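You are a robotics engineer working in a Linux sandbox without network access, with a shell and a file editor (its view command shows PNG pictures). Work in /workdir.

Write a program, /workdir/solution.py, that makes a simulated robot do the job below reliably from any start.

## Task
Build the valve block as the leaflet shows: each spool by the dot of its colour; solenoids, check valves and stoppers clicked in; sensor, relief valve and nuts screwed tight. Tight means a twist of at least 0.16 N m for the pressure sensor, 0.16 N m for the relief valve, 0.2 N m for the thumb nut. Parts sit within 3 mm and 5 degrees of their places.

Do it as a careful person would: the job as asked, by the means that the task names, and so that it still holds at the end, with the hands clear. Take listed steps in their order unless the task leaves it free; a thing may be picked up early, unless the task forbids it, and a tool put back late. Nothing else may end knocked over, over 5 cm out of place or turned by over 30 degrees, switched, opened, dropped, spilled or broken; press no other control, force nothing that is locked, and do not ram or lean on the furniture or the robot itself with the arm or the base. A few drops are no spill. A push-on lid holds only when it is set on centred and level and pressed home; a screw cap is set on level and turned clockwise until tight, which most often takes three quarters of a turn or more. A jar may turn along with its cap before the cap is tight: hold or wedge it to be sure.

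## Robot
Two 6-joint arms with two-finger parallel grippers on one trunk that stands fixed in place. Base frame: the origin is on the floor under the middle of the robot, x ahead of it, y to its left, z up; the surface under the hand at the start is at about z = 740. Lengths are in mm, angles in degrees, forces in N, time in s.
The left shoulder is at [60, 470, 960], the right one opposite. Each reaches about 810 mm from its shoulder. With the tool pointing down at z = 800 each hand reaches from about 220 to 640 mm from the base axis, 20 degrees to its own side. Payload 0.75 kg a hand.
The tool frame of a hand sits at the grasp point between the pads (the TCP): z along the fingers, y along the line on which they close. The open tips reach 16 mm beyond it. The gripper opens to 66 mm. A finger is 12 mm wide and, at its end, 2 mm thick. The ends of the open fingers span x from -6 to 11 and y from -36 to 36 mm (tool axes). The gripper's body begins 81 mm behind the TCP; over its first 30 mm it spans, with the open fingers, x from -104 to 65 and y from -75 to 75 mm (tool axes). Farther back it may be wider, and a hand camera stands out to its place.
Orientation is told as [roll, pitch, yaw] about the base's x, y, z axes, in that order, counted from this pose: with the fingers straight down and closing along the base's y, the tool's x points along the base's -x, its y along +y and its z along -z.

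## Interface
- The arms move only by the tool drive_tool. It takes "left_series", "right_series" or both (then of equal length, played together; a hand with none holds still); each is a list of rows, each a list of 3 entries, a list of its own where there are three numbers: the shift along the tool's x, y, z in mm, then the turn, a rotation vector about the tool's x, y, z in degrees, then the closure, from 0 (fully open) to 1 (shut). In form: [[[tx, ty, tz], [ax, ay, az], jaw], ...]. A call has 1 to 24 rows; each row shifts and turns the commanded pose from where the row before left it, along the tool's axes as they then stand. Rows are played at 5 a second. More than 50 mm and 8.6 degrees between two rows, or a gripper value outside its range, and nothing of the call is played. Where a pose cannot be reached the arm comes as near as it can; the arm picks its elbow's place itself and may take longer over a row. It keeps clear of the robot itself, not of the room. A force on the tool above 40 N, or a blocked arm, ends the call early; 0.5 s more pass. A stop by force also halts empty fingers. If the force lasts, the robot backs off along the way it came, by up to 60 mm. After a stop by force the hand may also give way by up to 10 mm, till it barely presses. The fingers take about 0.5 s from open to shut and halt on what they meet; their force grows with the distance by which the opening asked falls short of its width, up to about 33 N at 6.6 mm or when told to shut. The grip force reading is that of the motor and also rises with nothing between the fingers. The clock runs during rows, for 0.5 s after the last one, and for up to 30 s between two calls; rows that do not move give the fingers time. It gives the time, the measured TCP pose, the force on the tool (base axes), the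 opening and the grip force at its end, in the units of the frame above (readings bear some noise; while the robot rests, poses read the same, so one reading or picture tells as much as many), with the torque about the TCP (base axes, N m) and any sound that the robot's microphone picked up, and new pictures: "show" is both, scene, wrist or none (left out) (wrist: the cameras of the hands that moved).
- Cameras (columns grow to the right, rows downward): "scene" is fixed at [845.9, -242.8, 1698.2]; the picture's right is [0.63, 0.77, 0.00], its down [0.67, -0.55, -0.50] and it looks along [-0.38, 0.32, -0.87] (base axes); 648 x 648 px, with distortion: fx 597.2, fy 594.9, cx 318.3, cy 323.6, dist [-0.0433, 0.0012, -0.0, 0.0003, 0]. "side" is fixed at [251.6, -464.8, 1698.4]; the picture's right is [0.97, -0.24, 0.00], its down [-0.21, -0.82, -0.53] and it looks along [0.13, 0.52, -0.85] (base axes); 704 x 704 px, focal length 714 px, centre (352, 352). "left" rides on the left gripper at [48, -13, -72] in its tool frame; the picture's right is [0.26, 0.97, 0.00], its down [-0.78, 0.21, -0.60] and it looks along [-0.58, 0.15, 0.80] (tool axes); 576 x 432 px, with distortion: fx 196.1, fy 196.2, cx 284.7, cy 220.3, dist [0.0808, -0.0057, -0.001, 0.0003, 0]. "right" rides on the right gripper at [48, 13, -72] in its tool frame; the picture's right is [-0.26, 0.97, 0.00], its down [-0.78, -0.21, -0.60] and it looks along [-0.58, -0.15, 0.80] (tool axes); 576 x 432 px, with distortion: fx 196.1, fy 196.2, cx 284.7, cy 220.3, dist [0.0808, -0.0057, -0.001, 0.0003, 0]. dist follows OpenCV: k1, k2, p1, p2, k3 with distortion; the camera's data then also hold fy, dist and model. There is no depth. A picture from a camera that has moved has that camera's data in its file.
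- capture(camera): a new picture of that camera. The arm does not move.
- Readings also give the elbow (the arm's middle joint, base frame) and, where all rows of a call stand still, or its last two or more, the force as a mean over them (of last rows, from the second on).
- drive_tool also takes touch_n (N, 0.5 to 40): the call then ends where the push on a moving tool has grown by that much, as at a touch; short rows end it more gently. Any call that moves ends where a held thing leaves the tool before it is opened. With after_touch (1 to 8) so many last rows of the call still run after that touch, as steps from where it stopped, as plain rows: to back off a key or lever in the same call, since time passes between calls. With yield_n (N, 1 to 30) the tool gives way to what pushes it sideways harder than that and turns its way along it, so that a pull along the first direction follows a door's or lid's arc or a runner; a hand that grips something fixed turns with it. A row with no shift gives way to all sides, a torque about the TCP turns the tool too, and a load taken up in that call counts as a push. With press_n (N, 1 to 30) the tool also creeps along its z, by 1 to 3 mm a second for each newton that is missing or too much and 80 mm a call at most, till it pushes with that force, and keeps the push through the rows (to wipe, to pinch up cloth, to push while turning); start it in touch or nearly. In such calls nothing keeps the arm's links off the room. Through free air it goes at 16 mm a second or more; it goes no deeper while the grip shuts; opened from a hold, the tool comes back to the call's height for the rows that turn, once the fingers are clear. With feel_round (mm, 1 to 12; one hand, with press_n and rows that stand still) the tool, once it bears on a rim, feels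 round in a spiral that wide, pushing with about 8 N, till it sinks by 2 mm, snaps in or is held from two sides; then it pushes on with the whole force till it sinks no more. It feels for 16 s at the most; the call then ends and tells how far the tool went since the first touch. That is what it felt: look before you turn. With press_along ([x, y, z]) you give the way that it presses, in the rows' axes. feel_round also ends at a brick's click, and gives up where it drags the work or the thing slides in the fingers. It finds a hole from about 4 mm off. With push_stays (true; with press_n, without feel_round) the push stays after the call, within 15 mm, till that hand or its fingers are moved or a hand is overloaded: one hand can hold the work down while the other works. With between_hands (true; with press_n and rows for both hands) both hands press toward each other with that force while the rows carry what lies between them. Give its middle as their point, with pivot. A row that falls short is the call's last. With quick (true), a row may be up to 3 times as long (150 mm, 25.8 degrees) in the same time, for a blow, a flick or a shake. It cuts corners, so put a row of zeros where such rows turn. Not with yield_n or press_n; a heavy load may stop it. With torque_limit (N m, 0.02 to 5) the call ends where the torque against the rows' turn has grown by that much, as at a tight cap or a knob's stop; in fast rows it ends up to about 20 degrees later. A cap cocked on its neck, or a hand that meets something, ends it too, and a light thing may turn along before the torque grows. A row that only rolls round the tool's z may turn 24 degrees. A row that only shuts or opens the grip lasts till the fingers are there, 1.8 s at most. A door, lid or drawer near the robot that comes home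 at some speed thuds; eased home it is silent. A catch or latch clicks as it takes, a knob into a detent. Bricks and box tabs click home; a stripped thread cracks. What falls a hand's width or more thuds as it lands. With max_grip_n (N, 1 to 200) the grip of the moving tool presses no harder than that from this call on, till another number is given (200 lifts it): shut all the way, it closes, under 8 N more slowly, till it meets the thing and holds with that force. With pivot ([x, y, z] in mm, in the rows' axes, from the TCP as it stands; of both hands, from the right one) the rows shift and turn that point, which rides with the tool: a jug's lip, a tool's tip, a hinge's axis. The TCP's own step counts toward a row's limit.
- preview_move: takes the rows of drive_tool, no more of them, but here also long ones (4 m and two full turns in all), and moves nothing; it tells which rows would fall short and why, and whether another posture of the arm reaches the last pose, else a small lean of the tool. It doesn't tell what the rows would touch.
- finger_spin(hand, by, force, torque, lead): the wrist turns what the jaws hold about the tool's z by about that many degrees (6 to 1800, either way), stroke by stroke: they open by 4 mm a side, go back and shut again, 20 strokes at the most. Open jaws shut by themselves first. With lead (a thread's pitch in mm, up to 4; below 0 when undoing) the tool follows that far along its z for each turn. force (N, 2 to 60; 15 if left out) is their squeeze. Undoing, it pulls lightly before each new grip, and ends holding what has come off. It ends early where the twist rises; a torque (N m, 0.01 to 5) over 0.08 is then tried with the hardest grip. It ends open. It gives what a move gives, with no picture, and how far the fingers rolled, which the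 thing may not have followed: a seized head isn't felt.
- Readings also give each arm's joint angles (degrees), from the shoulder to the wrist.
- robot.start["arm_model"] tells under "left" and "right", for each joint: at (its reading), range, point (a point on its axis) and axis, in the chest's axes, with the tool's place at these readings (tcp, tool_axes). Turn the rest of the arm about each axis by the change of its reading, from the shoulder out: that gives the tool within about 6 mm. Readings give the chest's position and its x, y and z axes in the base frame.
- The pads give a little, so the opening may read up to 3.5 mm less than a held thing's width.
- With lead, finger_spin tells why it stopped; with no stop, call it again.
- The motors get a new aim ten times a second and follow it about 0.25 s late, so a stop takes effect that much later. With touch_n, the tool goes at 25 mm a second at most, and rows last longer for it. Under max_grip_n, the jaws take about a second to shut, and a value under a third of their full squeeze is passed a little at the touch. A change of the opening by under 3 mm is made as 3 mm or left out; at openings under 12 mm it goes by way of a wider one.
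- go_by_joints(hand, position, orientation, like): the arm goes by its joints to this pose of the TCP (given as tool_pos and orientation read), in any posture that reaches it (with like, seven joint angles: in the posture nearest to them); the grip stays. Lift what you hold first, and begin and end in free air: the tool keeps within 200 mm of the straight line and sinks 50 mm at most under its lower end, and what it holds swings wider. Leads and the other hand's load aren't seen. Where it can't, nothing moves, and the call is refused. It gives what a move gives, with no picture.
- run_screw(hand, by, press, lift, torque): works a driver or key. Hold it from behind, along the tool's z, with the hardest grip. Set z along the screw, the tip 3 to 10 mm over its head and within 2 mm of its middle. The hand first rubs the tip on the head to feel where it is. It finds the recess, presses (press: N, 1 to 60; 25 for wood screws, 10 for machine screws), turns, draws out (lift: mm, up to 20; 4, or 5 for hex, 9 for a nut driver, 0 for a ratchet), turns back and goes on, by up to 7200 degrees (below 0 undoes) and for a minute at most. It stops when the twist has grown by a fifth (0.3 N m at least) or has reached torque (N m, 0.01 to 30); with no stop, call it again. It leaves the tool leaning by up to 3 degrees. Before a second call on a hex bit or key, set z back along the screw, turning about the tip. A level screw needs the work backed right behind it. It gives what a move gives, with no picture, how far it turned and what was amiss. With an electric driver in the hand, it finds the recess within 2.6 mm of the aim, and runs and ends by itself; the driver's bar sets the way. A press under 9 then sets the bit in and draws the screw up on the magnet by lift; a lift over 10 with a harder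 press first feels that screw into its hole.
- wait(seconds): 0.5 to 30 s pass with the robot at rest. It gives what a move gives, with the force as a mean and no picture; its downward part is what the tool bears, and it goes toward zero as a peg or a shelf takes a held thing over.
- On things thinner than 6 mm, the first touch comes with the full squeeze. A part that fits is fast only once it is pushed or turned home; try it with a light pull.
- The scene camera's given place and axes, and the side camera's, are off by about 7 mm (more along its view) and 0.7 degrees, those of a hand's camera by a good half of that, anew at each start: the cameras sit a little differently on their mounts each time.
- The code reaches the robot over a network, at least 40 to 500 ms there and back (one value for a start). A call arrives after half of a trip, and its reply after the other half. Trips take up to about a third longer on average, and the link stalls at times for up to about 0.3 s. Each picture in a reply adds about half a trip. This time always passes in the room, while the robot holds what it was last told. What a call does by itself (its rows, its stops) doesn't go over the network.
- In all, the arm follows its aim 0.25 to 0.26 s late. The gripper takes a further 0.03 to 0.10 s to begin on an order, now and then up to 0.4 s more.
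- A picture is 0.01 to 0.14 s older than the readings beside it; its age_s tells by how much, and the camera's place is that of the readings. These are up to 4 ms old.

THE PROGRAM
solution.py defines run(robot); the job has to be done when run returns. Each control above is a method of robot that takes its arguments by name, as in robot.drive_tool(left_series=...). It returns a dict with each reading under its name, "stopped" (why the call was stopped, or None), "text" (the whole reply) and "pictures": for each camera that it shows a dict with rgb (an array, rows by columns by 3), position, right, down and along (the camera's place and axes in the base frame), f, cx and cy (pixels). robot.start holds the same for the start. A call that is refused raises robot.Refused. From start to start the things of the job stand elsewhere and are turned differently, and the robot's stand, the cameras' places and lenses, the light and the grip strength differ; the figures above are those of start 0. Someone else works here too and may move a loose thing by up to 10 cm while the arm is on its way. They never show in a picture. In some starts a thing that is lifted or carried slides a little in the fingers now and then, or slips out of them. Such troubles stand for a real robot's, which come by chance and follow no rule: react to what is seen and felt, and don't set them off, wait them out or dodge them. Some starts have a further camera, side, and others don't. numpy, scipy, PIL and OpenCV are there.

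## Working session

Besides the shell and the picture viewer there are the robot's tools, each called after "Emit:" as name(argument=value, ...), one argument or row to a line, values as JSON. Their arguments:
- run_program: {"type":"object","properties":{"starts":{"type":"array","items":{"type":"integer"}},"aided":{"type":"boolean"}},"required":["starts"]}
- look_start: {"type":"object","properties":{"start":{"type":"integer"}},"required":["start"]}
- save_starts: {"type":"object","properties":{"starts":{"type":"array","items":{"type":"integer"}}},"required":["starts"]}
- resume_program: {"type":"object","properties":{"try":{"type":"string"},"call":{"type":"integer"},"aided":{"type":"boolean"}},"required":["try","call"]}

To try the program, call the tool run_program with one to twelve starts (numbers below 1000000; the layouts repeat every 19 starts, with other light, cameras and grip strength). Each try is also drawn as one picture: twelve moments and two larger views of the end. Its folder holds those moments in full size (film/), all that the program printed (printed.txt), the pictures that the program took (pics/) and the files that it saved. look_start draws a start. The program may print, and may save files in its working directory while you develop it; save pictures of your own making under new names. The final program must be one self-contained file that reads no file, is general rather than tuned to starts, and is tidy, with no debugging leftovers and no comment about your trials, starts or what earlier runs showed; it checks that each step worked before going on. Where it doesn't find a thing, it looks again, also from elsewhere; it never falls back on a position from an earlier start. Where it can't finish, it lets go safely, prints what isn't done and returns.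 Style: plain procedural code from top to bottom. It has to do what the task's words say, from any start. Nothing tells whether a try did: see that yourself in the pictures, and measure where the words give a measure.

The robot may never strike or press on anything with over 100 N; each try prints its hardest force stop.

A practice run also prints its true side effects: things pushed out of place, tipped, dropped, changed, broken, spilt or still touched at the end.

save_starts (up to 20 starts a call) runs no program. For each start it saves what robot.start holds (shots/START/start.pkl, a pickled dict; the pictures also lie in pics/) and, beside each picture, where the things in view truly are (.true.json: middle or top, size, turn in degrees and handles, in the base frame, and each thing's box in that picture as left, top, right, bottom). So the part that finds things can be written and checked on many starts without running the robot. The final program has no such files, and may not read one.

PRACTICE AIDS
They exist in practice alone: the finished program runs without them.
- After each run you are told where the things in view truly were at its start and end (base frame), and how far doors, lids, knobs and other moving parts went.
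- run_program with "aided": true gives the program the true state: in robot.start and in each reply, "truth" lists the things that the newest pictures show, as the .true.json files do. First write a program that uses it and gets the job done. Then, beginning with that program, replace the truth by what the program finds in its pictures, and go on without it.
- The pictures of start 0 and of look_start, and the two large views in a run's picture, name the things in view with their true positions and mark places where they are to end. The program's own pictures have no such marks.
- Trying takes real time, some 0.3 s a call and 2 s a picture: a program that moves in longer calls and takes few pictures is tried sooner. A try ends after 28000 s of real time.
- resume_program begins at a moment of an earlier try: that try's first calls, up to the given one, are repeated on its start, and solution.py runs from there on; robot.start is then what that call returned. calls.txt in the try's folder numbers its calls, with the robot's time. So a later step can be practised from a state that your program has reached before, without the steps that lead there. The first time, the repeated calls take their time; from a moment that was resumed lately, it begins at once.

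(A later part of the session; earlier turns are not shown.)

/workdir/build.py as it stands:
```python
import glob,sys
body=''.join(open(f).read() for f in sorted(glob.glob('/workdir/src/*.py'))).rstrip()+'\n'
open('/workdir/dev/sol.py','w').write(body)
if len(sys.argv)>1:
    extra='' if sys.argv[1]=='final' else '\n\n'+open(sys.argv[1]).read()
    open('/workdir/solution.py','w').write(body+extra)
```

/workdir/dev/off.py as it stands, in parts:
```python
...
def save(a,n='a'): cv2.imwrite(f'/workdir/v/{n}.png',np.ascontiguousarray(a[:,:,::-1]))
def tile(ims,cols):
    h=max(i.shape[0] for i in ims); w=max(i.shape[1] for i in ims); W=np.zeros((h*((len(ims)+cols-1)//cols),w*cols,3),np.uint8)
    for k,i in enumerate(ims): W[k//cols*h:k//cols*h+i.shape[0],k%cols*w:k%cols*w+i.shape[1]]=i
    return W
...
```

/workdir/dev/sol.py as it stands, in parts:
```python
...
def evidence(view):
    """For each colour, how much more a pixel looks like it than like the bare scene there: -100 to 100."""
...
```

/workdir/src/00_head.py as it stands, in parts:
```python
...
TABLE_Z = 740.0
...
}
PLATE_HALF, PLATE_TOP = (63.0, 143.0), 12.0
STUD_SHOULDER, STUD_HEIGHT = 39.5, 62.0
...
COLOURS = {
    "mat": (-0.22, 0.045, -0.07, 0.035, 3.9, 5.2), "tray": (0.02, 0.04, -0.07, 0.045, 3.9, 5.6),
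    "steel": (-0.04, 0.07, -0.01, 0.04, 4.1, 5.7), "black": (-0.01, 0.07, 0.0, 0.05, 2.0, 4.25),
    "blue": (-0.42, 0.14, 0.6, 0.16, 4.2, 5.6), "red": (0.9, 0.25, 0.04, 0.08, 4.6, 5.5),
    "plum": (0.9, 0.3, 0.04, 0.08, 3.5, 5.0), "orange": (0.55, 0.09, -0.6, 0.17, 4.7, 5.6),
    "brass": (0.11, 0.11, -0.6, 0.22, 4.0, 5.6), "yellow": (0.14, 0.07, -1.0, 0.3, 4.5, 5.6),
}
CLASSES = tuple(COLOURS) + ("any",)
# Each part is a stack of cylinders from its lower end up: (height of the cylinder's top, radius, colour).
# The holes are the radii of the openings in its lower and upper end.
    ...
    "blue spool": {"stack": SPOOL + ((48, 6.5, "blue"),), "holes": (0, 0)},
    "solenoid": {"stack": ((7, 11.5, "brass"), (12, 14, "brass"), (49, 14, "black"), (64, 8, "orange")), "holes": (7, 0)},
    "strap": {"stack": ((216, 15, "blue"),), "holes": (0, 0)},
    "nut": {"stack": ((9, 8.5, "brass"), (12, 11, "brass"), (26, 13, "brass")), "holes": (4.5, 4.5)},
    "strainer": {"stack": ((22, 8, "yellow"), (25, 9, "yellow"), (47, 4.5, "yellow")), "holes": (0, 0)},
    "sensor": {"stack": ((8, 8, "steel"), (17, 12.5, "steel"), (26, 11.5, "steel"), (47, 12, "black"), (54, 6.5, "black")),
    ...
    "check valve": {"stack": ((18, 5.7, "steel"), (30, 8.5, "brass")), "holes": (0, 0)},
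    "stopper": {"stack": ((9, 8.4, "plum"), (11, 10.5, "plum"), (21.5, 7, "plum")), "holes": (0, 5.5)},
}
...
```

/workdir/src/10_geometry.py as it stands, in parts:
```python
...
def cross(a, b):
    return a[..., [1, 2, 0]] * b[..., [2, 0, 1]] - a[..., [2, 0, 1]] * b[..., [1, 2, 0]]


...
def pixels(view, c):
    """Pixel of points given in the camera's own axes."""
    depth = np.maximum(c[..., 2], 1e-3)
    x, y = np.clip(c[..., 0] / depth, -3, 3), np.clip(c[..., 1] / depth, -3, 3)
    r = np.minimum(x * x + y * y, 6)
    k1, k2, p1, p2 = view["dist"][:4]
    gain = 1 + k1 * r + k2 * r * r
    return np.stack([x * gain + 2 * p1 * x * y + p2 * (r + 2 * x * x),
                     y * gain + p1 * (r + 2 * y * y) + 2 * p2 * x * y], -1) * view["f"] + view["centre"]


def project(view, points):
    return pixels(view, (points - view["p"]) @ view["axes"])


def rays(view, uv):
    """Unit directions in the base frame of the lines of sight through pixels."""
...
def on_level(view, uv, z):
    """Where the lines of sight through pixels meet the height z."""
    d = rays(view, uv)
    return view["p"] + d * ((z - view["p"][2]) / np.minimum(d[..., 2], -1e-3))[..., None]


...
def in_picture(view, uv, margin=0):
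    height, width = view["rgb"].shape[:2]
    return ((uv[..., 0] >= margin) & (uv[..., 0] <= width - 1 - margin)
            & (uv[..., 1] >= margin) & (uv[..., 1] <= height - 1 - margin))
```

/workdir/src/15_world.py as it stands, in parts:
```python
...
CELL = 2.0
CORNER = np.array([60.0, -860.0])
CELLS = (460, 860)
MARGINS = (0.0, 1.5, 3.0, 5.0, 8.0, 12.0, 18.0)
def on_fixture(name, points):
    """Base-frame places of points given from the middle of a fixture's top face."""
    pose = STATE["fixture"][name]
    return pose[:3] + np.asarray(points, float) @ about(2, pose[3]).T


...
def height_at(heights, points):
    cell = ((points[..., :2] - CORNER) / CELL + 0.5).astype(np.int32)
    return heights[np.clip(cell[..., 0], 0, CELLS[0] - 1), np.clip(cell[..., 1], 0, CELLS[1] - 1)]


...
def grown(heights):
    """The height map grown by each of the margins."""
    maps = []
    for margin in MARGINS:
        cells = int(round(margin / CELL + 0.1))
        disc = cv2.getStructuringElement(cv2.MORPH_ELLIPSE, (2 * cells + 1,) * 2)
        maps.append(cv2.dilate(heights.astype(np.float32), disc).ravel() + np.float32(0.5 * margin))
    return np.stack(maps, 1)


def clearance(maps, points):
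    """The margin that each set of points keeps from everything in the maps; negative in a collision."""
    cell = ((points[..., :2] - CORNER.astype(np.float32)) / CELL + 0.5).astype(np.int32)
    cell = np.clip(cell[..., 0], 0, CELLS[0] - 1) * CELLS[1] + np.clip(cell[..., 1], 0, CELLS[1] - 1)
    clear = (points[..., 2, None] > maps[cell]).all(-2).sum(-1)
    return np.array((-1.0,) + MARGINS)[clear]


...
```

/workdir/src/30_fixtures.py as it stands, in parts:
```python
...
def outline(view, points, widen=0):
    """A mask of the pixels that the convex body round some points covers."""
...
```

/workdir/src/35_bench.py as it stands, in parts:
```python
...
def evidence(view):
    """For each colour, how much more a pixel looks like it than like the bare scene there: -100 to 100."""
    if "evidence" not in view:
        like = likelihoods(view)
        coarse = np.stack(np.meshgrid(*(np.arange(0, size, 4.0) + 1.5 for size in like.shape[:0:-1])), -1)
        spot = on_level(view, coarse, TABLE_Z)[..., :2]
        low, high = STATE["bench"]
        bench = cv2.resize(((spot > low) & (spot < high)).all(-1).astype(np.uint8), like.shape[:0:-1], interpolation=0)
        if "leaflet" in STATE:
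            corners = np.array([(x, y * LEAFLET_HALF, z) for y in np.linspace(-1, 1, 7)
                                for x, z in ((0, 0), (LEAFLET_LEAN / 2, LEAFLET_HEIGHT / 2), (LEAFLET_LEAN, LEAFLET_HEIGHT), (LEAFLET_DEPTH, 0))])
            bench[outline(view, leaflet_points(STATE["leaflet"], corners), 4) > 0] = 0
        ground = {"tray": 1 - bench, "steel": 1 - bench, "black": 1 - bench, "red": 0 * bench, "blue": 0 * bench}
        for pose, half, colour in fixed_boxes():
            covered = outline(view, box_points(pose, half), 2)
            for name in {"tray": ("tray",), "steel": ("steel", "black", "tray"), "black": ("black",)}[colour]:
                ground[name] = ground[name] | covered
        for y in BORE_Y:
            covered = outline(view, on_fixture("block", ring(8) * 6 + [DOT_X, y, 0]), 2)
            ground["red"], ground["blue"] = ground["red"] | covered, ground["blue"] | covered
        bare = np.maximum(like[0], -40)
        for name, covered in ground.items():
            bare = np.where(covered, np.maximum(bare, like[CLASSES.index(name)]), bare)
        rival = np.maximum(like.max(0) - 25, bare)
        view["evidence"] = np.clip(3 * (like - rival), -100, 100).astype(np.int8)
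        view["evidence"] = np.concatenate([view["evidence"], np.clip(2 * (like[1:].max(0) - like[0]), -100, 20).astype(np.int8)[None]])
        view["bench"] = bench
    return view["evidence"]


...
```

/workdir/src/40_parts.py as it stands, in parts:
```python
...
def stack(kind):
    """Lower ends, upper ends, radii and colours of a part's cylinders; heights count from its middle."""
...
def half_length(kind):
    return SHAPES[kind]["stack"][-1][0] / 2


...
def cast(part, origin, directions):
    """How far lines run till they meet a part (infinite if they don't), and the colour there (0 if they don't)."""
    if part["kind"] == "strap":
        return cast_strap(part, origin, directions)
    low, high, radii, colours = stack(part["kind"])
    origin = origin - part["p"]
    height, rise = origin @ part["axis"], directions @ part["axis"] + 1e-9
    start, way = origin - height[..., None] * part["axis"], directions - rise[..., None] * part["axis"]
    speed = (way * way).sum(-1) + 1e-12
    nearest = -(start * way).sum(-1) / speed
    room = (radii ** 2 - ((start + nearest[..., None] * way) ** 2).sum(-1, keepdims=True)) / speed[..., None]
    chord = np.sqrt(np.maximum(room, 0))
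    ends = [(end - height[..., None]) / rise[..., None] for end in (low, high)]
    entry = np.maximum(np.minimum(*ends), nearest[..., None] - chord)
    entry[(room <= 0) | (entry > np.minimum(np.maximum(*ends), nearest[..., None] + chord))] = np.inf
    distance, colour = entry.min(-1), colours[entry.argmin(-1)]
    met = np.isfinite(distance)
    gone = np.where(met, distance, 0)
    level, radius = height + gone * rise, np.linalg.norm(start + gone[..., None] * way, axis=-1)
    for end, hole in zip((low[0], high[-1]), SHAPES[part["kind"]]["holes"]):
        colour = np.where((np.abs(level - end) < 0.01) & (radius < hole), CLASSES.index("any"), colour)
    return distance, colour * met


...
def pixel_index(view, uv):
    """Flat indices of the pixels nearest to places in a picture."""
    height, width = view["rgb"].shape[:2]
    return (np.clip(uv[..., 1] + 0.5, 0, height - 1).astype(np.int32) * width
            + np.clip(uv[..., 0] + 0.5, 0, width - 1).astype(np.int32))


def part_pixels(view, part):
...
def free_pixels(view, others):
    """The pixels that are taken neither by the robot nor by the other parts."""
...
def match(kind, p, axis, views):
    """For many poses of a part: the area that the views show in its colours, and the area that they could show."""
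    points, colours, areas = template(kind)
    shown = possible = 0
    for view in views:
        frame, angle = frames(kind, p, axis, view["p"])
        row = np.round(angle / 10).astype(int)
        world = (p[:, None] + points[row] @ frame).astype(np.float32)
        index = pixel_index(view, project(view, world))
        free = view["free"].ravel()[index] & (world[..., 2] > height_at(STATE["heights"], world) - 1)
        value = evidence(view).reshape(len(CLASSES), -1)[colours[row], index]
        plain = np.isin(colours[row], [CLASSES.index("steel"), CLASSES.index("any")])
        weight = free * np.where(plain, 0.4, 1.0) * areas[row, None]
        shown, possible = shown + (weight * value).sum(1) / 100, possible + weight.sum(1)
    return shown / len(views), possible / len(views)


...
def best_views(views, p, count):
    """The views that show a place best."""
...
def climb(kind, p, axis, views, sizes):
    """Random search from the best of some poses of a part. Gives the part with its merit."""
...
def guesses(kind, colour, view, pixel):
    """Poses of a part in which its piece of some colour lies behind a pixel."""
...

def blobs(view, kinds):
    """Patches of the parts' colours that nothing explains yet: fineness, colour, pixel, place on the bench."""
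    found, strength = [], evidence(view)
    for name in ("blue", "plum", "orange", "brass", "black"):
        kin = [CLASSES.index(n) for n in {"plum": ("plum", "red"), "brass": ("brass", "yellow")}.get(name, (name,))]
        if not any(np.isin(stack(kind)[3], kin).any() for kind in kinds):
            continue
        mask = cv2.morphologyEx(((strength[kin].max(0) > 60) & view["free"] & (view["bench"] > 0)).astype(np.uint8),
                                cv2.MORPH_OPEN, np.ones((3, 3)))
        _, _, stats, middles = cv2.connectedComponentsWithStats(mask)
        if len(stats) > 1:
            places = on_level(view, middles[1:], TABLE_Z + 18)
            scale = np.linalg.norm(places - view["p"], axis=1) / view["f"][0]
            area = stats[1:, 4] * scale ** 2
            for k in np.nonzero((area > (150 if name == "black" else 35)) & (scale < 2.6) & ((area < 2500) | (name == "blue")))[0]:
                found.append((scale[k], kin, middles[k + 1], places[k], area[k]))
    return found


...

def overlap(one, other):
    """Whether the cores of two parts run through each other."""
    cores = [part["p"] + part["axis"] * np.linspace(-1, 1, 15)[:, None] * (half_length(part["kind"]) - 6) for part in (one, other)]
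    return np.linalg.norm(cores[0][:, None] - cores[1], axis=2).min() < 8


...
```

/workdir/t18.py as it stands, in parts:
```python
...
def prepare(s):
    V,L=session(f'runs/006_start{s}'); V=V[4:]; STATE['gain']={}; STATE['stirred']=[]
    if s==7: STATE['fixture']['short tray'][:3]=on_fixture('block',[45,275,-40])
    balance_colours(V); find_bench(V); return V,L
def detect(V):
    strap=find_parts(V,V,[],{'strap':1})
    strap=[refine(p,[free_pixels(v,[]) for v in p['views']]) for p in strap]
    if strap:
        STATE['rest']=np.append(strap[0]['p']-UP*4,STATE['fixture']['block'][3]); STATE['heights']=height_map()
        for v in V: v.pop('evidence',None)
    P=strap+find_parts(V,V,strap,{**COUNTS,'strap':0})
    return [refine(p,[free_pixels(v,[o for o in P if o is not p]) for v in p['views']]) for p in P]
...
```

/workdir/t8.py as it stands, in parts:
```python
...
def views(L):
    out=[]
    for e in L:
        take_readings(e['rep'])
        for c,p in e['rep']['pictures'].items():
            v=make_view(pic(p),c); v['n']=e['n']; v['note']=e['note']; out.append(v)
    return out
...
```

View /workdir/v/p0.png

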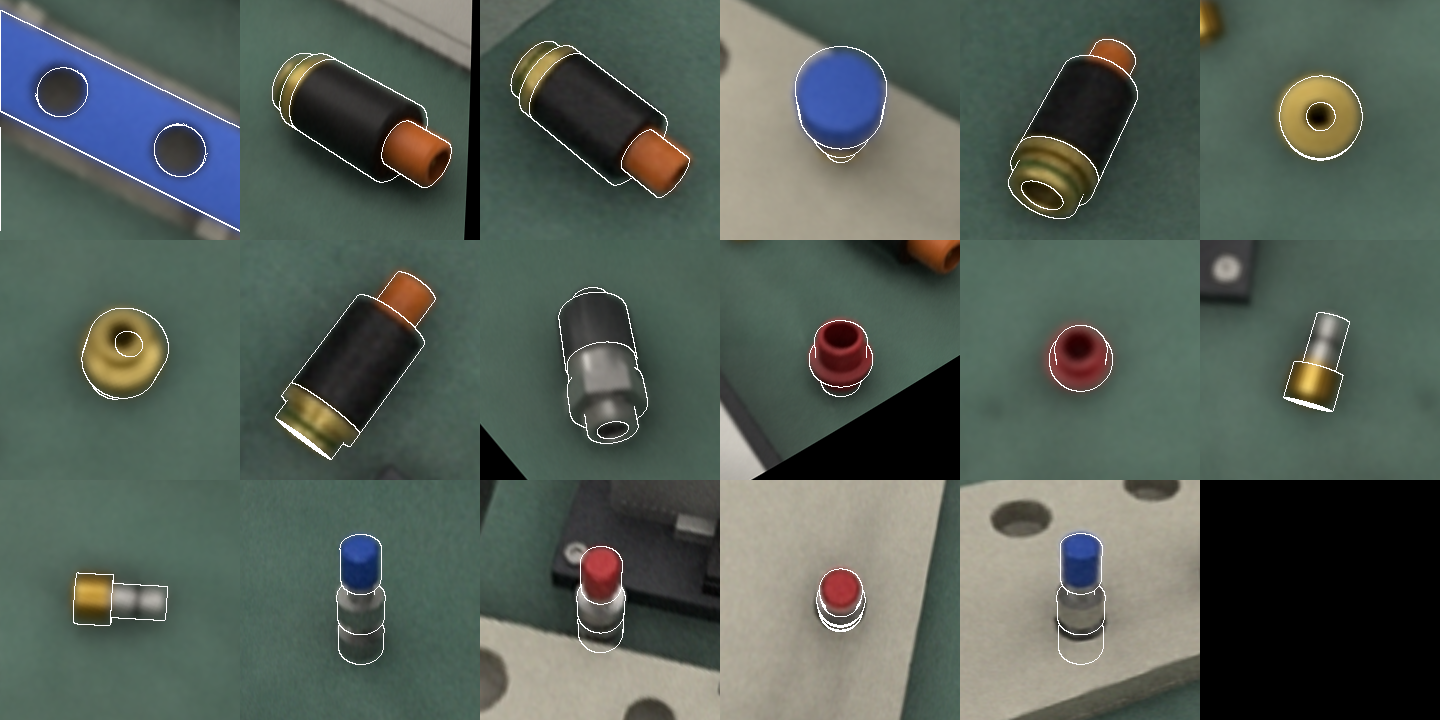

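```bash
cd /workdir && cat > t19.py <<'E'
from t18 import *
V,L=prepare(0)
pal=np.array([(60,120,90),(220,210,170),(200,200,255),(0,0,0),(0,0,255),(255,0,0),(130,0,40),(255,130,0),(190,160,60),(255,255,0)],np.uint8)
ims=[]
for v in (V[5],V[10],V[1]):
    e=evidence(v)[:10].astype(float); k=e.argmax(0); a=np.clip(e.max(0)/100,0,1)[...,None]
    ims+=[v['rgb'][:432,:576],(pal[k]*a+128*(1-a)).astype(np.uint8)[:432,:576]]
save(cv2.resize(tile(ims,2),None,fx=1.3,fy=1.3))
import cProfile,pstats
pr=cProfile.Profile(); pr.enable(); detect(V); pr.disable(); pstats.Stats(pr).sort_stats('cumtime').print_stats(22)
E
python3 t19.py | cut -c1-130 | tail -28
```

```text
   Ordered by: cumulative time
   List reduced from 263 to 22 due to restriction <22>

   ncalls  tottime  percall  cumtime  percall filename:lineno(function)
        1    0.001    0.001   18.005   18.005 /workdir/t18.py:7(detect)
        2    0.076    0.038   16.333    8.166 /workdir/dev/sol.py:1071(find_parts)
     1105    0.244    0.000   10.267    0.009 /workdir/dev/sol.py:1020(climb)
     2668    1.966    0.001    8.915    0.003 /workdir/dev/sol.py:963(match)
    37867    2.731    0.000    3.698    0.000 /workdir/dev/sol.py:193(pixels)
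    24508    0.630    0.000    3.489    0.000 /workdir/dev/sol.py:204(project)
    23511    1.386    0.000    2.197    0.000 /workdir/dev/sol.py:300(height_at)
      409    0.085    0.000    2.088    0.005 /workdir/dev/sol.py:1003(best_views)
    11130    0.337    0.000    2.014    0.000 /workdir/dev/sol.py:730(evidence)
     3275    0.152    0.000    1.400    0.000 /workdir/dev/sol.py:993(oddness)
    12443    0.274    0.000    1.329    0.000 /workdir/dev/sol.py:814(frames)
   145252    0.091    0.000    1.139    0.000 {method 'clip' of 'numpy.ndarray' objects}
     3479    0.388    0.000    1.116    0.000 /workdir/dev/sol.py:980(gap_below)
     1094    0.392    0.000    1.116    0.001 /workdir/dev/sol.py:208(rays)
      625    0.055    0.000    1.073    0.002 /workdir/dev/sol.py:1038(guesses)
     5731    0.128    0.000    0.931    0.000 /workdir/dev/sol.py:305(in_sight)
     1376    0.194    0.000    0.882    0.001 /workdir/dev/sol.py:940(part_pixels)
```

View /workdir/v/a.png

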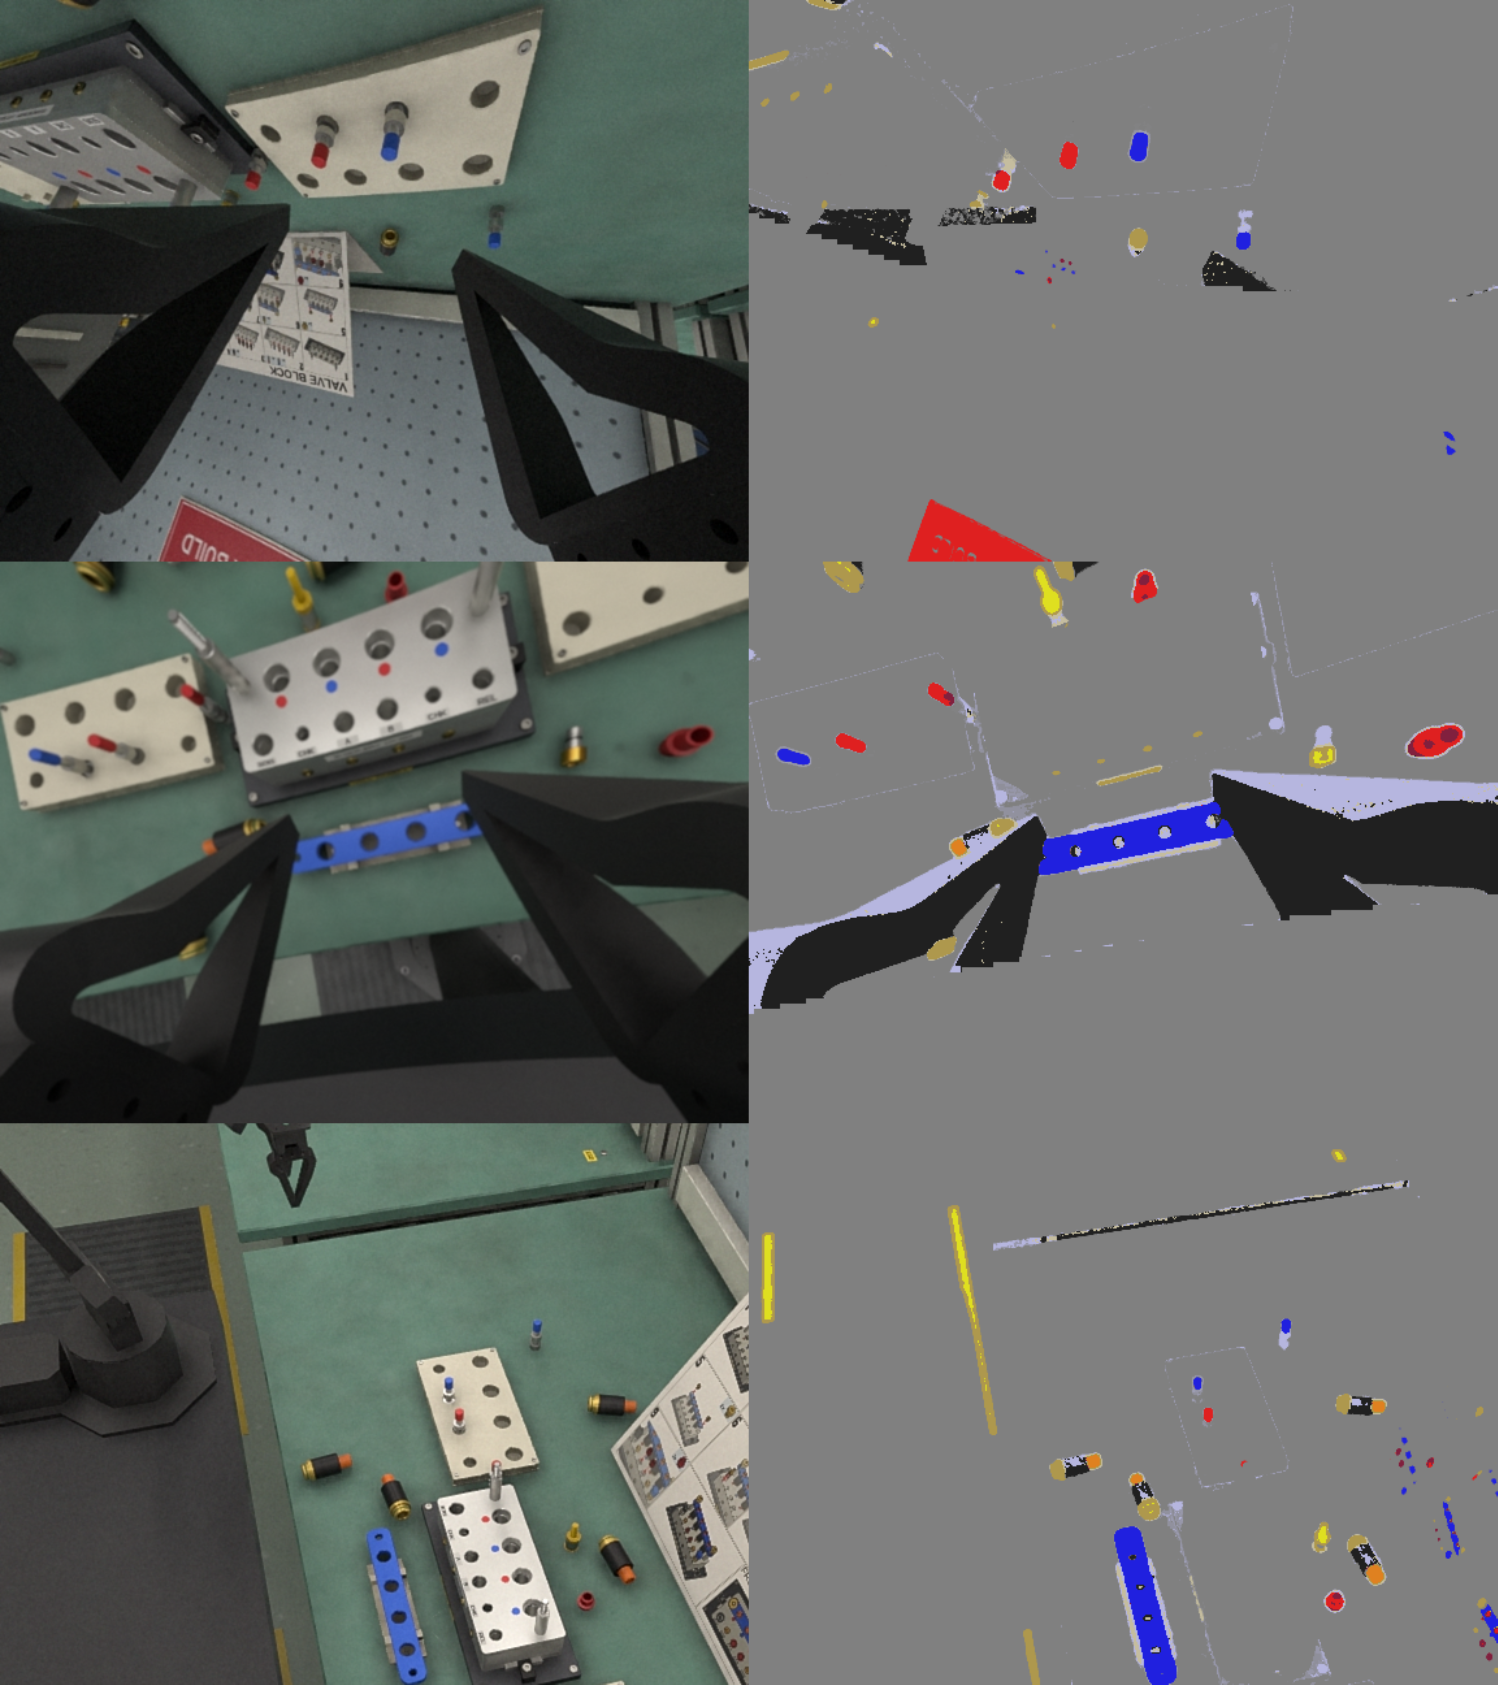

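```bash
cd /workdir && python3 - <<'E'
s=open('src/00_head.py').read()
s=s.replace('''"yellow": (0.14, 0.07, -1.0, 0.3, 4.5, 5.6),
}
CLASSES = tuple(COLOURS) + ("any",)''','''"yellow": (0.14, 0.07, -1.0, 0.3, 4.5, 5.6),
    "hole": (0.6, 0.5, -0.3, 0.35, 2.5, 4.1),
}
CLASSES = tuple(COLOURS)''')
s=s.replace('"plum": (0.9, 0.3, 0.04, 0.08, 3.5, 5.0)','"plum": (0.8, 0.25, 0.04, 0.08, 4.25, 5.2)').replace('"brass": (0.11, 0.11, -0.6, 0.22, 4.0, 5.6)','"brass": (0.11, 0.11, -0.6, 0.25, 4.25, 5.6)').replace('"black": (-0.01, 0.07, 0.0, 0.05, 2.0, 4.25)','"black": (-0.01, 0.06, 0.0, 0.045, 2.5, 4.4)')
s=s.replace('((22, 8, "yellow"), (25, 9, "yellow")','((2.5, 8, "brass"), (21, 7.5, "steel"), (25, 9, "yellow")')
s=s.replace('(64, 8, "orange")), "holes": (7, 0)','(64, 8, "orange")), "holes": (7, 0)').replace('(63.0, 143.0), 12.0','(65.0, 150.0), 12.0')
s=s.replace('((9, 8.4, "plum"), (11, 10.5, "plum"), (21.5, 7, "plum")), "holes": (0, 5.5)','((8, 8.3, "plum"), (10, 10.5, "plum"), (21.5, 7.2, "plum")), "holes": (0, 5.3)')
open('src/00_head.py','w').write(s)
s=open('src/35_bench.py').read()
s=s.replace('''        view["evidence"] = np.concatenate([view["evidence"], np.clip(2 * (like[1:].max(0) - like[0]), -100, 20).astype(np.int8)[None]])
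''','')
s=s.replace('''        ground = {"tray": 1 - bench, "steel": 1 - bench, "black": 1 - bench, "red": 0 * bench, "blue": 0 * bench}
''','''        front = on_fixture("block", [(x, y, z) for y in (-85, -30, 30, 85) for x, z in ((-48, -15), (-48, -45), (-64, -45))])
        ground = {"tray": 1 - bench, "steel": 1 - bench, "black": 1 - bench, "red": 0 * bench, "blue": 0 * bench}
''').replace('''        view["bench"] = bench
''','''        view["bench"] = bench & ~outline(view, front, 2) if view["p"][0] < front[:, 0].max() else bench
''')
open('src/35_bench.py','w').write(s)
s=open('src/10_geometry.py').read()
a=s.index('    depth = np.maximum(c[..., 2], 1e-3)'); b=s.index('def project(')
s=s[:a]+'''    depth = np.maximum(np.maximum(c[..., 2], 1e-3), 0.33 * (np.abs(c[..., 0]) + np.abs(c[..., 1])))
    x, y = c[..., 0] / depth, c[..., 1] / depth
    r = x * x + y * y
    k1, k2, p1, p2 = view["dist"][:4].tolist()
    gain = 1 + (k1 + k2 * r) * r + 2 * (p1 * y + p2 * x)
    return np.stack([x * gain + p2 * r, y * gain + p1 * r], -1) * view["f"] + view["centre"]


'''+s[b:]
open('src/10_geometry.py','w').write(s)
s=open('src/15_world.py').read()
s=s.replace('''    cell = ((points[..., :2] - CORNER) / CELL + 0.5).astype(np.int32)
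    return heights[np.clip(cell[..., 0], 0, CELLS[0] - 1), np.clip(cell[..., 1], 0, CELLS[1] - 1)]
''','''    """The values of a map at the cells under some points."""
    row, column = (((points[..., k] - CORNER[k]) / CELL + 0.5).astype(np.int32) for k in (0, 1))
    return heights.reshape((-1,) + heights.shape[2:]).take(row * CELLS[1] + column, 0, mode="clip")
''')
s=s.replace('''disc).ravel() + np.float32(0.5 * margin))
    return np.stack(maps, 1)''','''disc) + np.float32(0.5 * margin))
    return np.stack(maps, -1)''')
a=s.index('    cell = ((points[..., :2] - CORNER.astype'); b=s.index('    return np.array((-1.0,)')
s=s[:a]+'''    clear = (points[..., 2, None] > height_at(maps, points)).all(-2).sum(-1)
'''+s[b:]
s=s.replace('CORNER = np.array([60.0, -860.0])\nCELLS = (460, 860)','CORNER = np.array([60.0, -1000.0])\nCELLS = (460, 1000)')
open('src/15_world.py','w').write(s)
s=open('src/40_parts.py').read()
s=s.replace('CLASSES.index("any")','CLASSES.index("hole")')
s=s.replace('''        plain = np.isin(colours[row], [CLASSES.index("steel"), CLASSES.index("hole")])
        weight = free * np.where(plain, 0.4, 1.0) * areas[row, None]
''','''        weight = free * np.where(colours == CLASSES.index("steel"), 0.4, 1.0)[row] * areas[row, None]
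''')
s=s.replace('''    return (np.clip(uv[..., 1] + 0.5, 0, height - 1).astype(np.int32) * width
            + np.clip(uv[..., 0] + 0.5, 0, width - 1).astype(np.int32))''','''    return (np.minimum(np.maximum(uv[..., 1] + 0.5, 0), height - 1).astype(np.int32) * width
            + np.minimum(np.maximum(uv[..., 0] + 0.5, 0), width - 1).astype(np.int32))''')
s=s.replace('''        value = evidence(view).reshape(len(CLASSES), -1)[colours[row], index]
''','''        value = evidence(view).take(colours[row] * view["free"].size + index)
''').replace('''free = view["free"].ravel()[index] & (world''','''free = view["free"].take(index) & (world''')
a=s.index('def blobs('); b=s.index('def overlap(')
s=s[:a]+'''def blobs(view, colours, least, most):
    """Patches of some colours that nothing explains yet: coarseness of the view there, pixel, place on the bench."""
    mask = (evidence(view)[colours].max(0) > 55) & view["free"] & (view["bench"] > 0)
    _, _, stats, middles = cv2.connectedComponentsWithStats(cv2.morphologyEx(mask.astype(np.uint8), cv2.MORPH_OPEN, np.ones((3, 3))))
    if len(stats) < 2:
        return []
    places = on_level(view, middles[1:], TABLE_Z + 18)
    scale = np.linalg.norm(places - view["p"], axis=1) / view["f"][0]
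    area = stats[1:, 4] * scale ** 2
    return [(scale[k] + 60 / area[k], middles[k + 1], places[k]) for k in np.nonzero((area > least) & (area < most) & (scale < 2.6))[0]]


def explain(kinds, colours, view, pixel, place, views):
    """The parts that could lie behind a patch of colour, the likeliest first."""
    near = [view] + [other for other in best_views(views, place, 3) if other is not view][:2]
    options = []
    for kind in kinds:
        p, axes = guesses(kind, [colour for colour in colours if colour in stack(kind)[3]][0], view, pixel)
        if len(p):
            options.append(climb(kind, p, axes, near, (1,)))
    top = max([part["merit"] for part in options], default=0)
    found = []
    for part in options:
        if part["share"] > 0.03 and part["merit"] > 0.4 * top:
            near = best_views(views, part["p"], 4) or [view]
            for way in (1, -1) if part["kind"] in ("nut", "stopper") else (1,):
                best = climb(part["kind"], part["p"][None], way * part["axis"][None], near, (1.5, 1, 0.6, 0.3))
                found.append({**best, "views": near})
    return sorted(found, key=lambda part: -part["merit"])


def find_parts(fresh, views, known, wanted):
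    """Finds further parts of the wanted kinds (so many of each) among the unexplained patches of the fresh views."""
    wanted, found, doubtful = dict(wanted), [], []
    for view in views:
        free_pixels(view, known)

    def accept(part):
        wanted[part["kind"]] -= 1
        found.append(part)
        for view in views:
            if in_picture(view, project(view, part["p"]), -150):
                view["free"] &= part_pixels(view, part) == 0
        for other in doubtful:
            if np.linalg.norm(other["p"] - part["p"]) < half_length(part["kind"]) + 80:
                other.update(climb(other["kind"], other["p"][None], other["axis"][None], other["views"], ()))

    for names, least, most in ((("blue",), 900, 1e5), (("orange",), 50, 900), (("blue",), 50, 2000), (("plum", "red"), 50, 1200),
                               (("yellow", "brass"), 50, 1500), (("black",), 170, 2500)):
        colours, tried = [CLASSES.index(name) for name in names], []
        kinds = [kind for kind in wanted if np.isin(stack(kind)[3], colours).any() and (kind == "strap") == (least > 500)]
        if not any(wanted[kind] > 0 for kind in kinds):
            continue
        seeds = [(view,) + blob for view in fresh for blob in blobs(view, colours, least, most)]
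        for view, _, pixel, place in sorted(seeds, key=lambda seed: seed[1]):
            open_kinds = [kind for kind in kinds if wanted[kind] > 0]
            ray = rays(view, pixel)
            again = sum(np.linalg.norm(cross(spot - view["p"], ray)) < 14 for spot in tried)
            if not open_kinds or not view["free"].take(pixel_index(view, pixel)) or again > 1:
                continue
            options = explain(open_kinds, colours, view, pixel, place, views)
            tried.append(options[0]["p"] if options else place)
            if options and options[0]["share"] > 0.45 and len(options[0]["views"]) > 1 and not any(
                    overlap(options[0], other) for other in known + found):
                accept(options[0])
            else:
                doubtful += options
    while doubtful:
        doubtful.sort(key=lambda part: part["merit"] * max(part["share"], 0) * (len(part["views"]) > 1 or 0.6))
        part = doubtful.pop()
        if part["share"] > 0.2 and wanted[part["kind"]] > 0 and not any(overlap(part, other) for other in known + found):
            accept(part)
    return found


'''+s[b:]
open('src/40_parts.py','w').write(s)
E
python3 build.py; python3 t18.py 0 1 2 3 4 5 > o1.txt & python3 t18.py 6 7 8 9 10 11 > o2.txt; wait; cat o1.txt o2.txt | cut -c1-700
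```

```text
START 0 bench [-224. -698.] [478. 796.] leaflet [213.63 -32.54   3.25] t 1.7 6.2 18
strap 0.75/4 [0, 0, 1] 0 | soleno 0.48/4 [0, 0, 1] 6 | soleno 0.52/4 [2, 1, 2] 5 | NEW relief valve 0.65/4 [527.0, -147.0, 774.0] tilt 5 | blue s 0.52/4 [-1, 0, 3] 0 | stoppe 0.65/4 [-1, 0, -1] 180 | stoppe 0.62/4 [1, 0, -1] 180 | nut 0.62/4 [0, 0, 2] 0 | nut 0.59/4 [-1, 3, -2] 90 | check  0.60/4 [0, 0, 3] 5 | check  0.58/4 [-1, 0, 2] 1 | NEW sensor 0.48/4 [628.0, -260.0, 753.0] tilt 90 | soleno 0.44/4 [0, 1, 2] 1 | soleno 0.43/4 [0, 0, 1] 4 | strain 0.47/4 [0, 0, 1] 0 | red sp 0.42/4 [0, 0, 0] 0 | red sp 0.34/4 [0, 1, 1] 0 | blue s 0.27/4 [0, 0, 0] 0
   missed []
START 1 bench [-242. -704.] [478. 796.] leaflet [208.49  60.74   0.52] t 2.1 6.5 16
strap 0.75/4 [0, 0, 2] 1 | NEW relief valve 0.63/4 [576.0, -205.0, 774.0] tilt 4 | blue s 0.49/3 [1, 1, 1] 0 | stoppe 0.53/4 [0, -1, -1] 180 | stoppe 0.55/4 [5, -1, -2] 108 | red sp 0.55/4 [0, 0, -1] 0 | nut 0.65/4 [0, 1, 1] 90 | soleno 0.55/4 [1, 0, 0] 1 | nut 0.52/4 [5, 2, -1] 90 | NEW check valve 0.07/4 [586.0, 42.0, 754.0] tilt 0 | check  0.57/4 [1, -1, 1] 5 | NEW sensor 0.58/4 [321.0, -149.0, 753.0] tilt 90 | soleno 0.50/4 [0, 1, 1] 1 | soleno 0.20/4 [1, 1, 0] 85 | strain 0.42/4 [0, 0, 0] 0 | red sp 0.42/4 [0, 0, 0] 0
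   missed [('blue spool', [363.0, 376.0, 764.0], 0), ('solenoid', [487.0, 508.0, 754.0], 90), ('check valve', [359.0, -222.0, 748.0], 90)]
START 2 bench [-224. -698.] [478. 796.] leaflet [229.8   22.02  -7.82] t 2.1 5.3 18
strap 0.74/4 [0, 0, 2] 1 | soleno 0.51/4 [0, 0, 1] 6 | soleno 0.50/4 [0, -1, -1] 1 | soleno 0.48/4 [2, 0, 2] 86 | NEW relief valve 0.64/4 [520.0, -347.0, 773.0] tilt 0 | blue s 0.55/4 [2, 1, 0] 0 | blue s 0.50/4 [1, 0, 1] 0 | stoppe 0.48/4 [2, 0, -1] 101 | red sp 0.57/4 [0, 0, 0] 0 | stoppe 0.66/4 [1, -2, -2] 180 | red sp 0.51/4 [0, 0, 1] 0 | nut 0.50/4 [3, 2, 0] 106 | check  0.53/4 [0, -1, 1] 8 | nut 0.55/4 [0, 0, 1] 90 | check  0.60/4 [0, -1, 0] 2 | strain 0.46/4 [0, -1, 1] 0 | NEW sensor 0.44/4 [528.0, -151.0, 754.0] tilt 90 | soleno 0.37/4 [0, 0, 0] 3
   missed []
START 3 bench [-284. -698.] [478. 796.] leaflet [202.03   1.9   -0.45] t 2.0 6.9 18
strap 0.75/4 [0, 0, 2] 1 | soleno 0.48/4 [1, 0, 1] 8 | soleno 0.49/4 [0, 0, 2] 90 | soleno 0.43/4 [1, 0, 1] 2 | blue s 0.49/4 [0, 1, 2] 0 | relief 0.63/4 [0, 0, 3] 0 | stoppe 0.53/4 [3, 0, -1] 103 | stoppe 0.59/4 [3, -1, 0] 90 | check  0.60/4 [0, 0, 1] 2 | nut 0.65/4 [1, 0, 1] 0 | nut 0.51/4 [3, 0, 2] 103 | check  0.49/4 [0, 0, 1] 2 | sensor 0.52/4 [1, 0, 2] 1 | NEW solenoid 0.30/2 [254.0, -312.0, 756.0] tilt 84 | red sp 0.46/4 [0, 0, 1] 0 | strain 0.42/4 [1, 0, 0] 0 | blue s 0.45/4 [0, 0, 1] 0 | red sp 0.43/4 [0, 0, 0] 0
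   missed [('solenoid', [431.0, 320.0, 757.0], 83)]
START 4 bench [-224. -698.] [478. 796.] leaflet [242.47 -48.45  -3.07] t 2.1 7.6 17
strap 0.75/4 [0, 0, 1] 1 | soleno 0.44/4 [0, -1, 0] 2 | soleno 0.48/4 [0, 0, 1] 4 | blue s 0.57/4 [0, 0, 1] 0 | NEW relief valve 0.63/4 [579.0, -415.0, 753.0] tilt 82 | stoppe 0.62/4 [0, 0, -2] 180 | stoppe 0.64/4 [0, 0, -3] 180 | check  0.49/4 [1, 0, 1] 1 | nut 0.49/4 [2, -1, 2] 104 | nut 0.56/4 [1, -1, 1] 90 | NEW sensor 0.55/4 [557.0, -191.0, 755.0] tilt 90 | soleno 0.42/4 [0, 1, 2] 0 | soleno 0.38/4 [1, -1, 1] 90 | red sp 0.45/4 [0, 0, 1] 0 | strain 0.45/4 [1, 0, 1] 0 | check  0.42/4 [1, 0, 0] 1 | blue s 0.25/4 [0, 1, 0] 0
   missed [('red spool', [278.0, 106.0, 764.0], 0)]
START 5 bench [-230. -698.] [478. 712.] leaflet [217.35 -10.87  -0.22] t 1.9 6.1 18
strap 0.75/4 [0, 1, 3] 0 | soleno 0.49/4 [1, 1, -1] 1 | soleno 0.45/4 [0, 1, 1] 0 | NEW relief valve 0.57/4 [571.0, 98.0, 751.0] tilt 83 | blue s 0.60/4 [1, 0, 1] 0 | blue s 0.57/4 [1, 1, 0] 0 | stoppe 0.69/4 [0, 0, -4] 180 | stoppe 0.65/4 [-1, 0, -2] 180 | red sp 0.55/4 [0, 0, 2] 0 | check  0.58/4 [0, -1, 2] 1 | nut 0.47/3 [5, -1, 1] 101 | check  0.58/4 [0, -1, -1] 8 | nut 0.52/4 [1, 0, -1] 90 | soleno 0.41/4 [0, 1, 1] 1 | sensor 0.46/4 [1, 0, 1] 63 | soleno 0.32/4 [1, 0, 0] 2 | red sp 0.48/4 [-1, 1, 2] 0 | strain 0.30/4 [0, 0, -1] 42
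   missed []
START 6 bench [-230. -704.] [478. 796.] leaflet [197.04 -21.96  -4.97] t 2.2 6.6 18
strap 0.75/4 [0, 0, 2] 1 | soleno 0.44/4 [0, 0, 1] 88 | soleno 0.52/4 [1, 0, 1] 89 | NEW relief valve 0.51/4 [588.0, -169.0, 754.0] tilt 95 | blue s 0.59/4 [0, 0, 1] 0 | blue s 0.58/4 [1, -1, 2] 10 | stoppe 0.66/4 [-1, -1, -2] 180 | red sp 0.55/4 [0, 1, 1] 0 | stoppe 0.62/4 [1, 0, -4] 180 | red sp 0.47/4 [1, 0, 3] 0 | check  0.50/4 [0, 0, 0] 0 | nut 0.52/4 [2, -6, 1] 90 | check  0.66/4 [0, 0, 0] 0 | nut 0.55/4 [3, -2, 1] 109 | NEW sensor 0.60/4 [312.0, -142.0, 754.0] tilt 90 | soleno 0.44/4 [0, 0, 1] 0 | soleno 0.38/4 [-1, 0, 1] 1 | strain 0.42/4 [0, 0, 0] 0
   missed []
START 7 bench [-224. -704.] [478. 796.] leaflet [221.56 126.6  -10.42] t 2.0 6.1 18
strap 0.75/4 [0, 0, 2] 0 | soleno 0.44/4 [0, 0, 1] 5 | soleno 0.45/4 [0, 1, 0] 0 | soleno 0.56/4 [0, 1, 0] 4 | NEW relief valve 0.62/4 [578.0, -297.0, 773.0] tilt 0 | blue s 0.60/4 [1, 0, 1] 0 | blue s 0.55/4 [1, 0, 2] 1 | stoppe 0.64/4 [0, -1, -3] 180 | stoppe 0.64/4 [0, 0, -1] 166 | red sp 0.50/4 [0, 1, 1] 1 | nut 0.53/4 [-1, 0, 2] 90 | nut 0.52/4 [1, 3, 0] 108 | strain 0.56/4 [0, 0, 1] 0 | check  0.49/4 [0, -1, -1] 1 | check  0.54/4 [0, 0, 2] 8 | NEW sensor 0.58/4 [663.0, -360.0, 753.0] tilt 90 | soleno 0.45/4 [2, 0, 1] 1 | red sp 0.44/4 [1, 0, 2] 5
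   missed []
START 8 bench [-224. -698.] [478. 796.] leaflet [ 235.24 -129.33   16.32] t 2.0 5.6 17
strap 0.75/4 [0, 0, 2] 0 | soleno 0.47/4 [0, 0, 1] 2 | soleno 0.54/4 [0, 0, 1] 88 | blue s 0.56/4 [0, 1, 0] 0 | NEW relief valve 0.63/4 [522.0, -151.0, 774.0] tilt 0 | blue s 0.52/4 [0, 0, 1] 0 | stoppe 0.59/4 [1, -1, 0] 180 | red sp 0.55/4 [0, 1, 0] 1 | red sp 0.55/4 [0, 0, 2] 0 | nut 0.63/4 [1, 0, 1] 0 | strain 0.51/4 [1, 0, 0] 1 | nut 0.50/4 [0, -1, 2] 90 | check  0.55/4 [0, 0, 1] 0 | NEW check valve 0.49/4 [347.0, 275.0, 754.0] tilt 13 | NEW sensor 0.57/4 [290.0, -77.0, 754.0] tilt 90 | soleno 0.42/4 [0, 1, 0] 0 | stoppe 0.27/4 [-1, -2, 0] 101
   missed [('solenoid', [339.0, 300.0, 754.0], 90), ('check valve', [372.0, -37.0, 748.0], 90)]
START 9 bench [-224. -704.] [478. 754.] leaflet [ 225.77 -105.6    -7.56] t 2.0 6.2 18
strap 0.75/4 [0, 0, 2] 0 | soleno 0.46/4 [-1, -1, 1] 3 | soleno 0.45/4 [0, 1, 1] 0 | blue s 0.55/4 [-1, 0, 2] 0 | blue s 0.56/4 [-1, 0, 1] 0 | NEW relief valve 0.61/4 [650.0, -99.0, 752.0] tilt 82 | stoppe 0.47/4 [0, -4, 1] 90 | stoppe 0.65/4 [0, 0, -1] 180 | strain 0.54/4 [-1, 0, 0] 0 | check  0.66/4 [-1, 0, 0] 0 | check  0.53/4 [-1, 0, 1] 0 | nut 0.52/4 [-1, 2, 4] 101 | nut 0.55/4 [-1, 0, 1] 0 | NEW sensor 0.49/4 [650.0, -216.0, 754.0] tilt 90 | soleno 0.32/4 [-1, 1, 1] 89 | soleno 0.36/4 [-1, 1, 4] 83 | red sp 0.41/4 [0, 2, 0] 7 | red sp 0.28/4 [0, 0, 0] 0
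   missed []
START 10 bench [-224. -698.] [478. 700.] leaflet [213.14  20.26  -3.81] t 1.7 7.5 18
strap 0.72/4 [0, 0, 2] 0 | soleno 0.50/4 [1, -1, 1] 2 | NEW relief valve 0.62/4 [529.0, -447.0, 771.0] tilt 4 | blue s 0.57/4 [0, -1, 0] 0 | blue s 0.50/4 [0, -1, 1] 1 | stoppe 0.61/4 [-1, -1, -1] 180 | stoppe 0.65/4 [0, 0, -2] 172 | check  0.67/4 [-1, -1, 0] 0 | nut 0.57/4 [2, -1, 3] 101 | nut 0.56/4 [-4, 0, 4] 90 | NEW sensor 0.51/4 [539.0, -86.0, 752.0] tilt 90 | soleno 0.41/4 [0, 0, 0] 3 | soleno 0.47/4 [1, -1, 0] 4 | soleno 0.35/4 [0, -1, 1] 1 | red sp 0.46/4 [0, 0, 0] 0 | red sp 0.39/4 [0, -1, 1] 0 | check  0.59/4 [0, 0, 2] 2 | strain 0.29/4 [-1, -1, 3] 60
   missed []
START 11 bench [-230. -710.] [478. 796.] leaflet [237.29 -12.33   3.45] t 1.6 5.8 18
strap 0.75/4 [0, 0, 1] 1 | soleno 0.50/4 [0, 1, 0] 0 | soleno 0.45/4 [0, 1, 1] 1 | soleno 0.48/4 [1, 0, 2] 3 | blue s 0.61/4 [1, 0, 0] 0 | NEW relief valve 0.60/4 [519.0, -153.0, 774.0] tilt 5 | stoppe 0.52/4 [-1, -3, 1] 90 | red sp 0.55/4 [1, 1, 1] 0 | stoppe 0.59/4 [0, 1, -2] 180 | check  0.51/4 [-1, 0, 2] 1 | nut 0.60/4 [-1, -3, 4] 107 | nut 0.63/4 [1, 0, 2] 63 | check  0.47/4 [-1, 0, 2] 0 | soleno 0.36/4 [0, -1, 0] 0 | NEW sensor 0.52/1 [902.0, 87.0, 756.0] tilt 76 | blue s 0.31/4 [0, 0, 1] 0 | red sp 0.35/4 [1, 0, 2] 79 | strain 0.18/4 [2, 1, 0] 30
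   missed []
```

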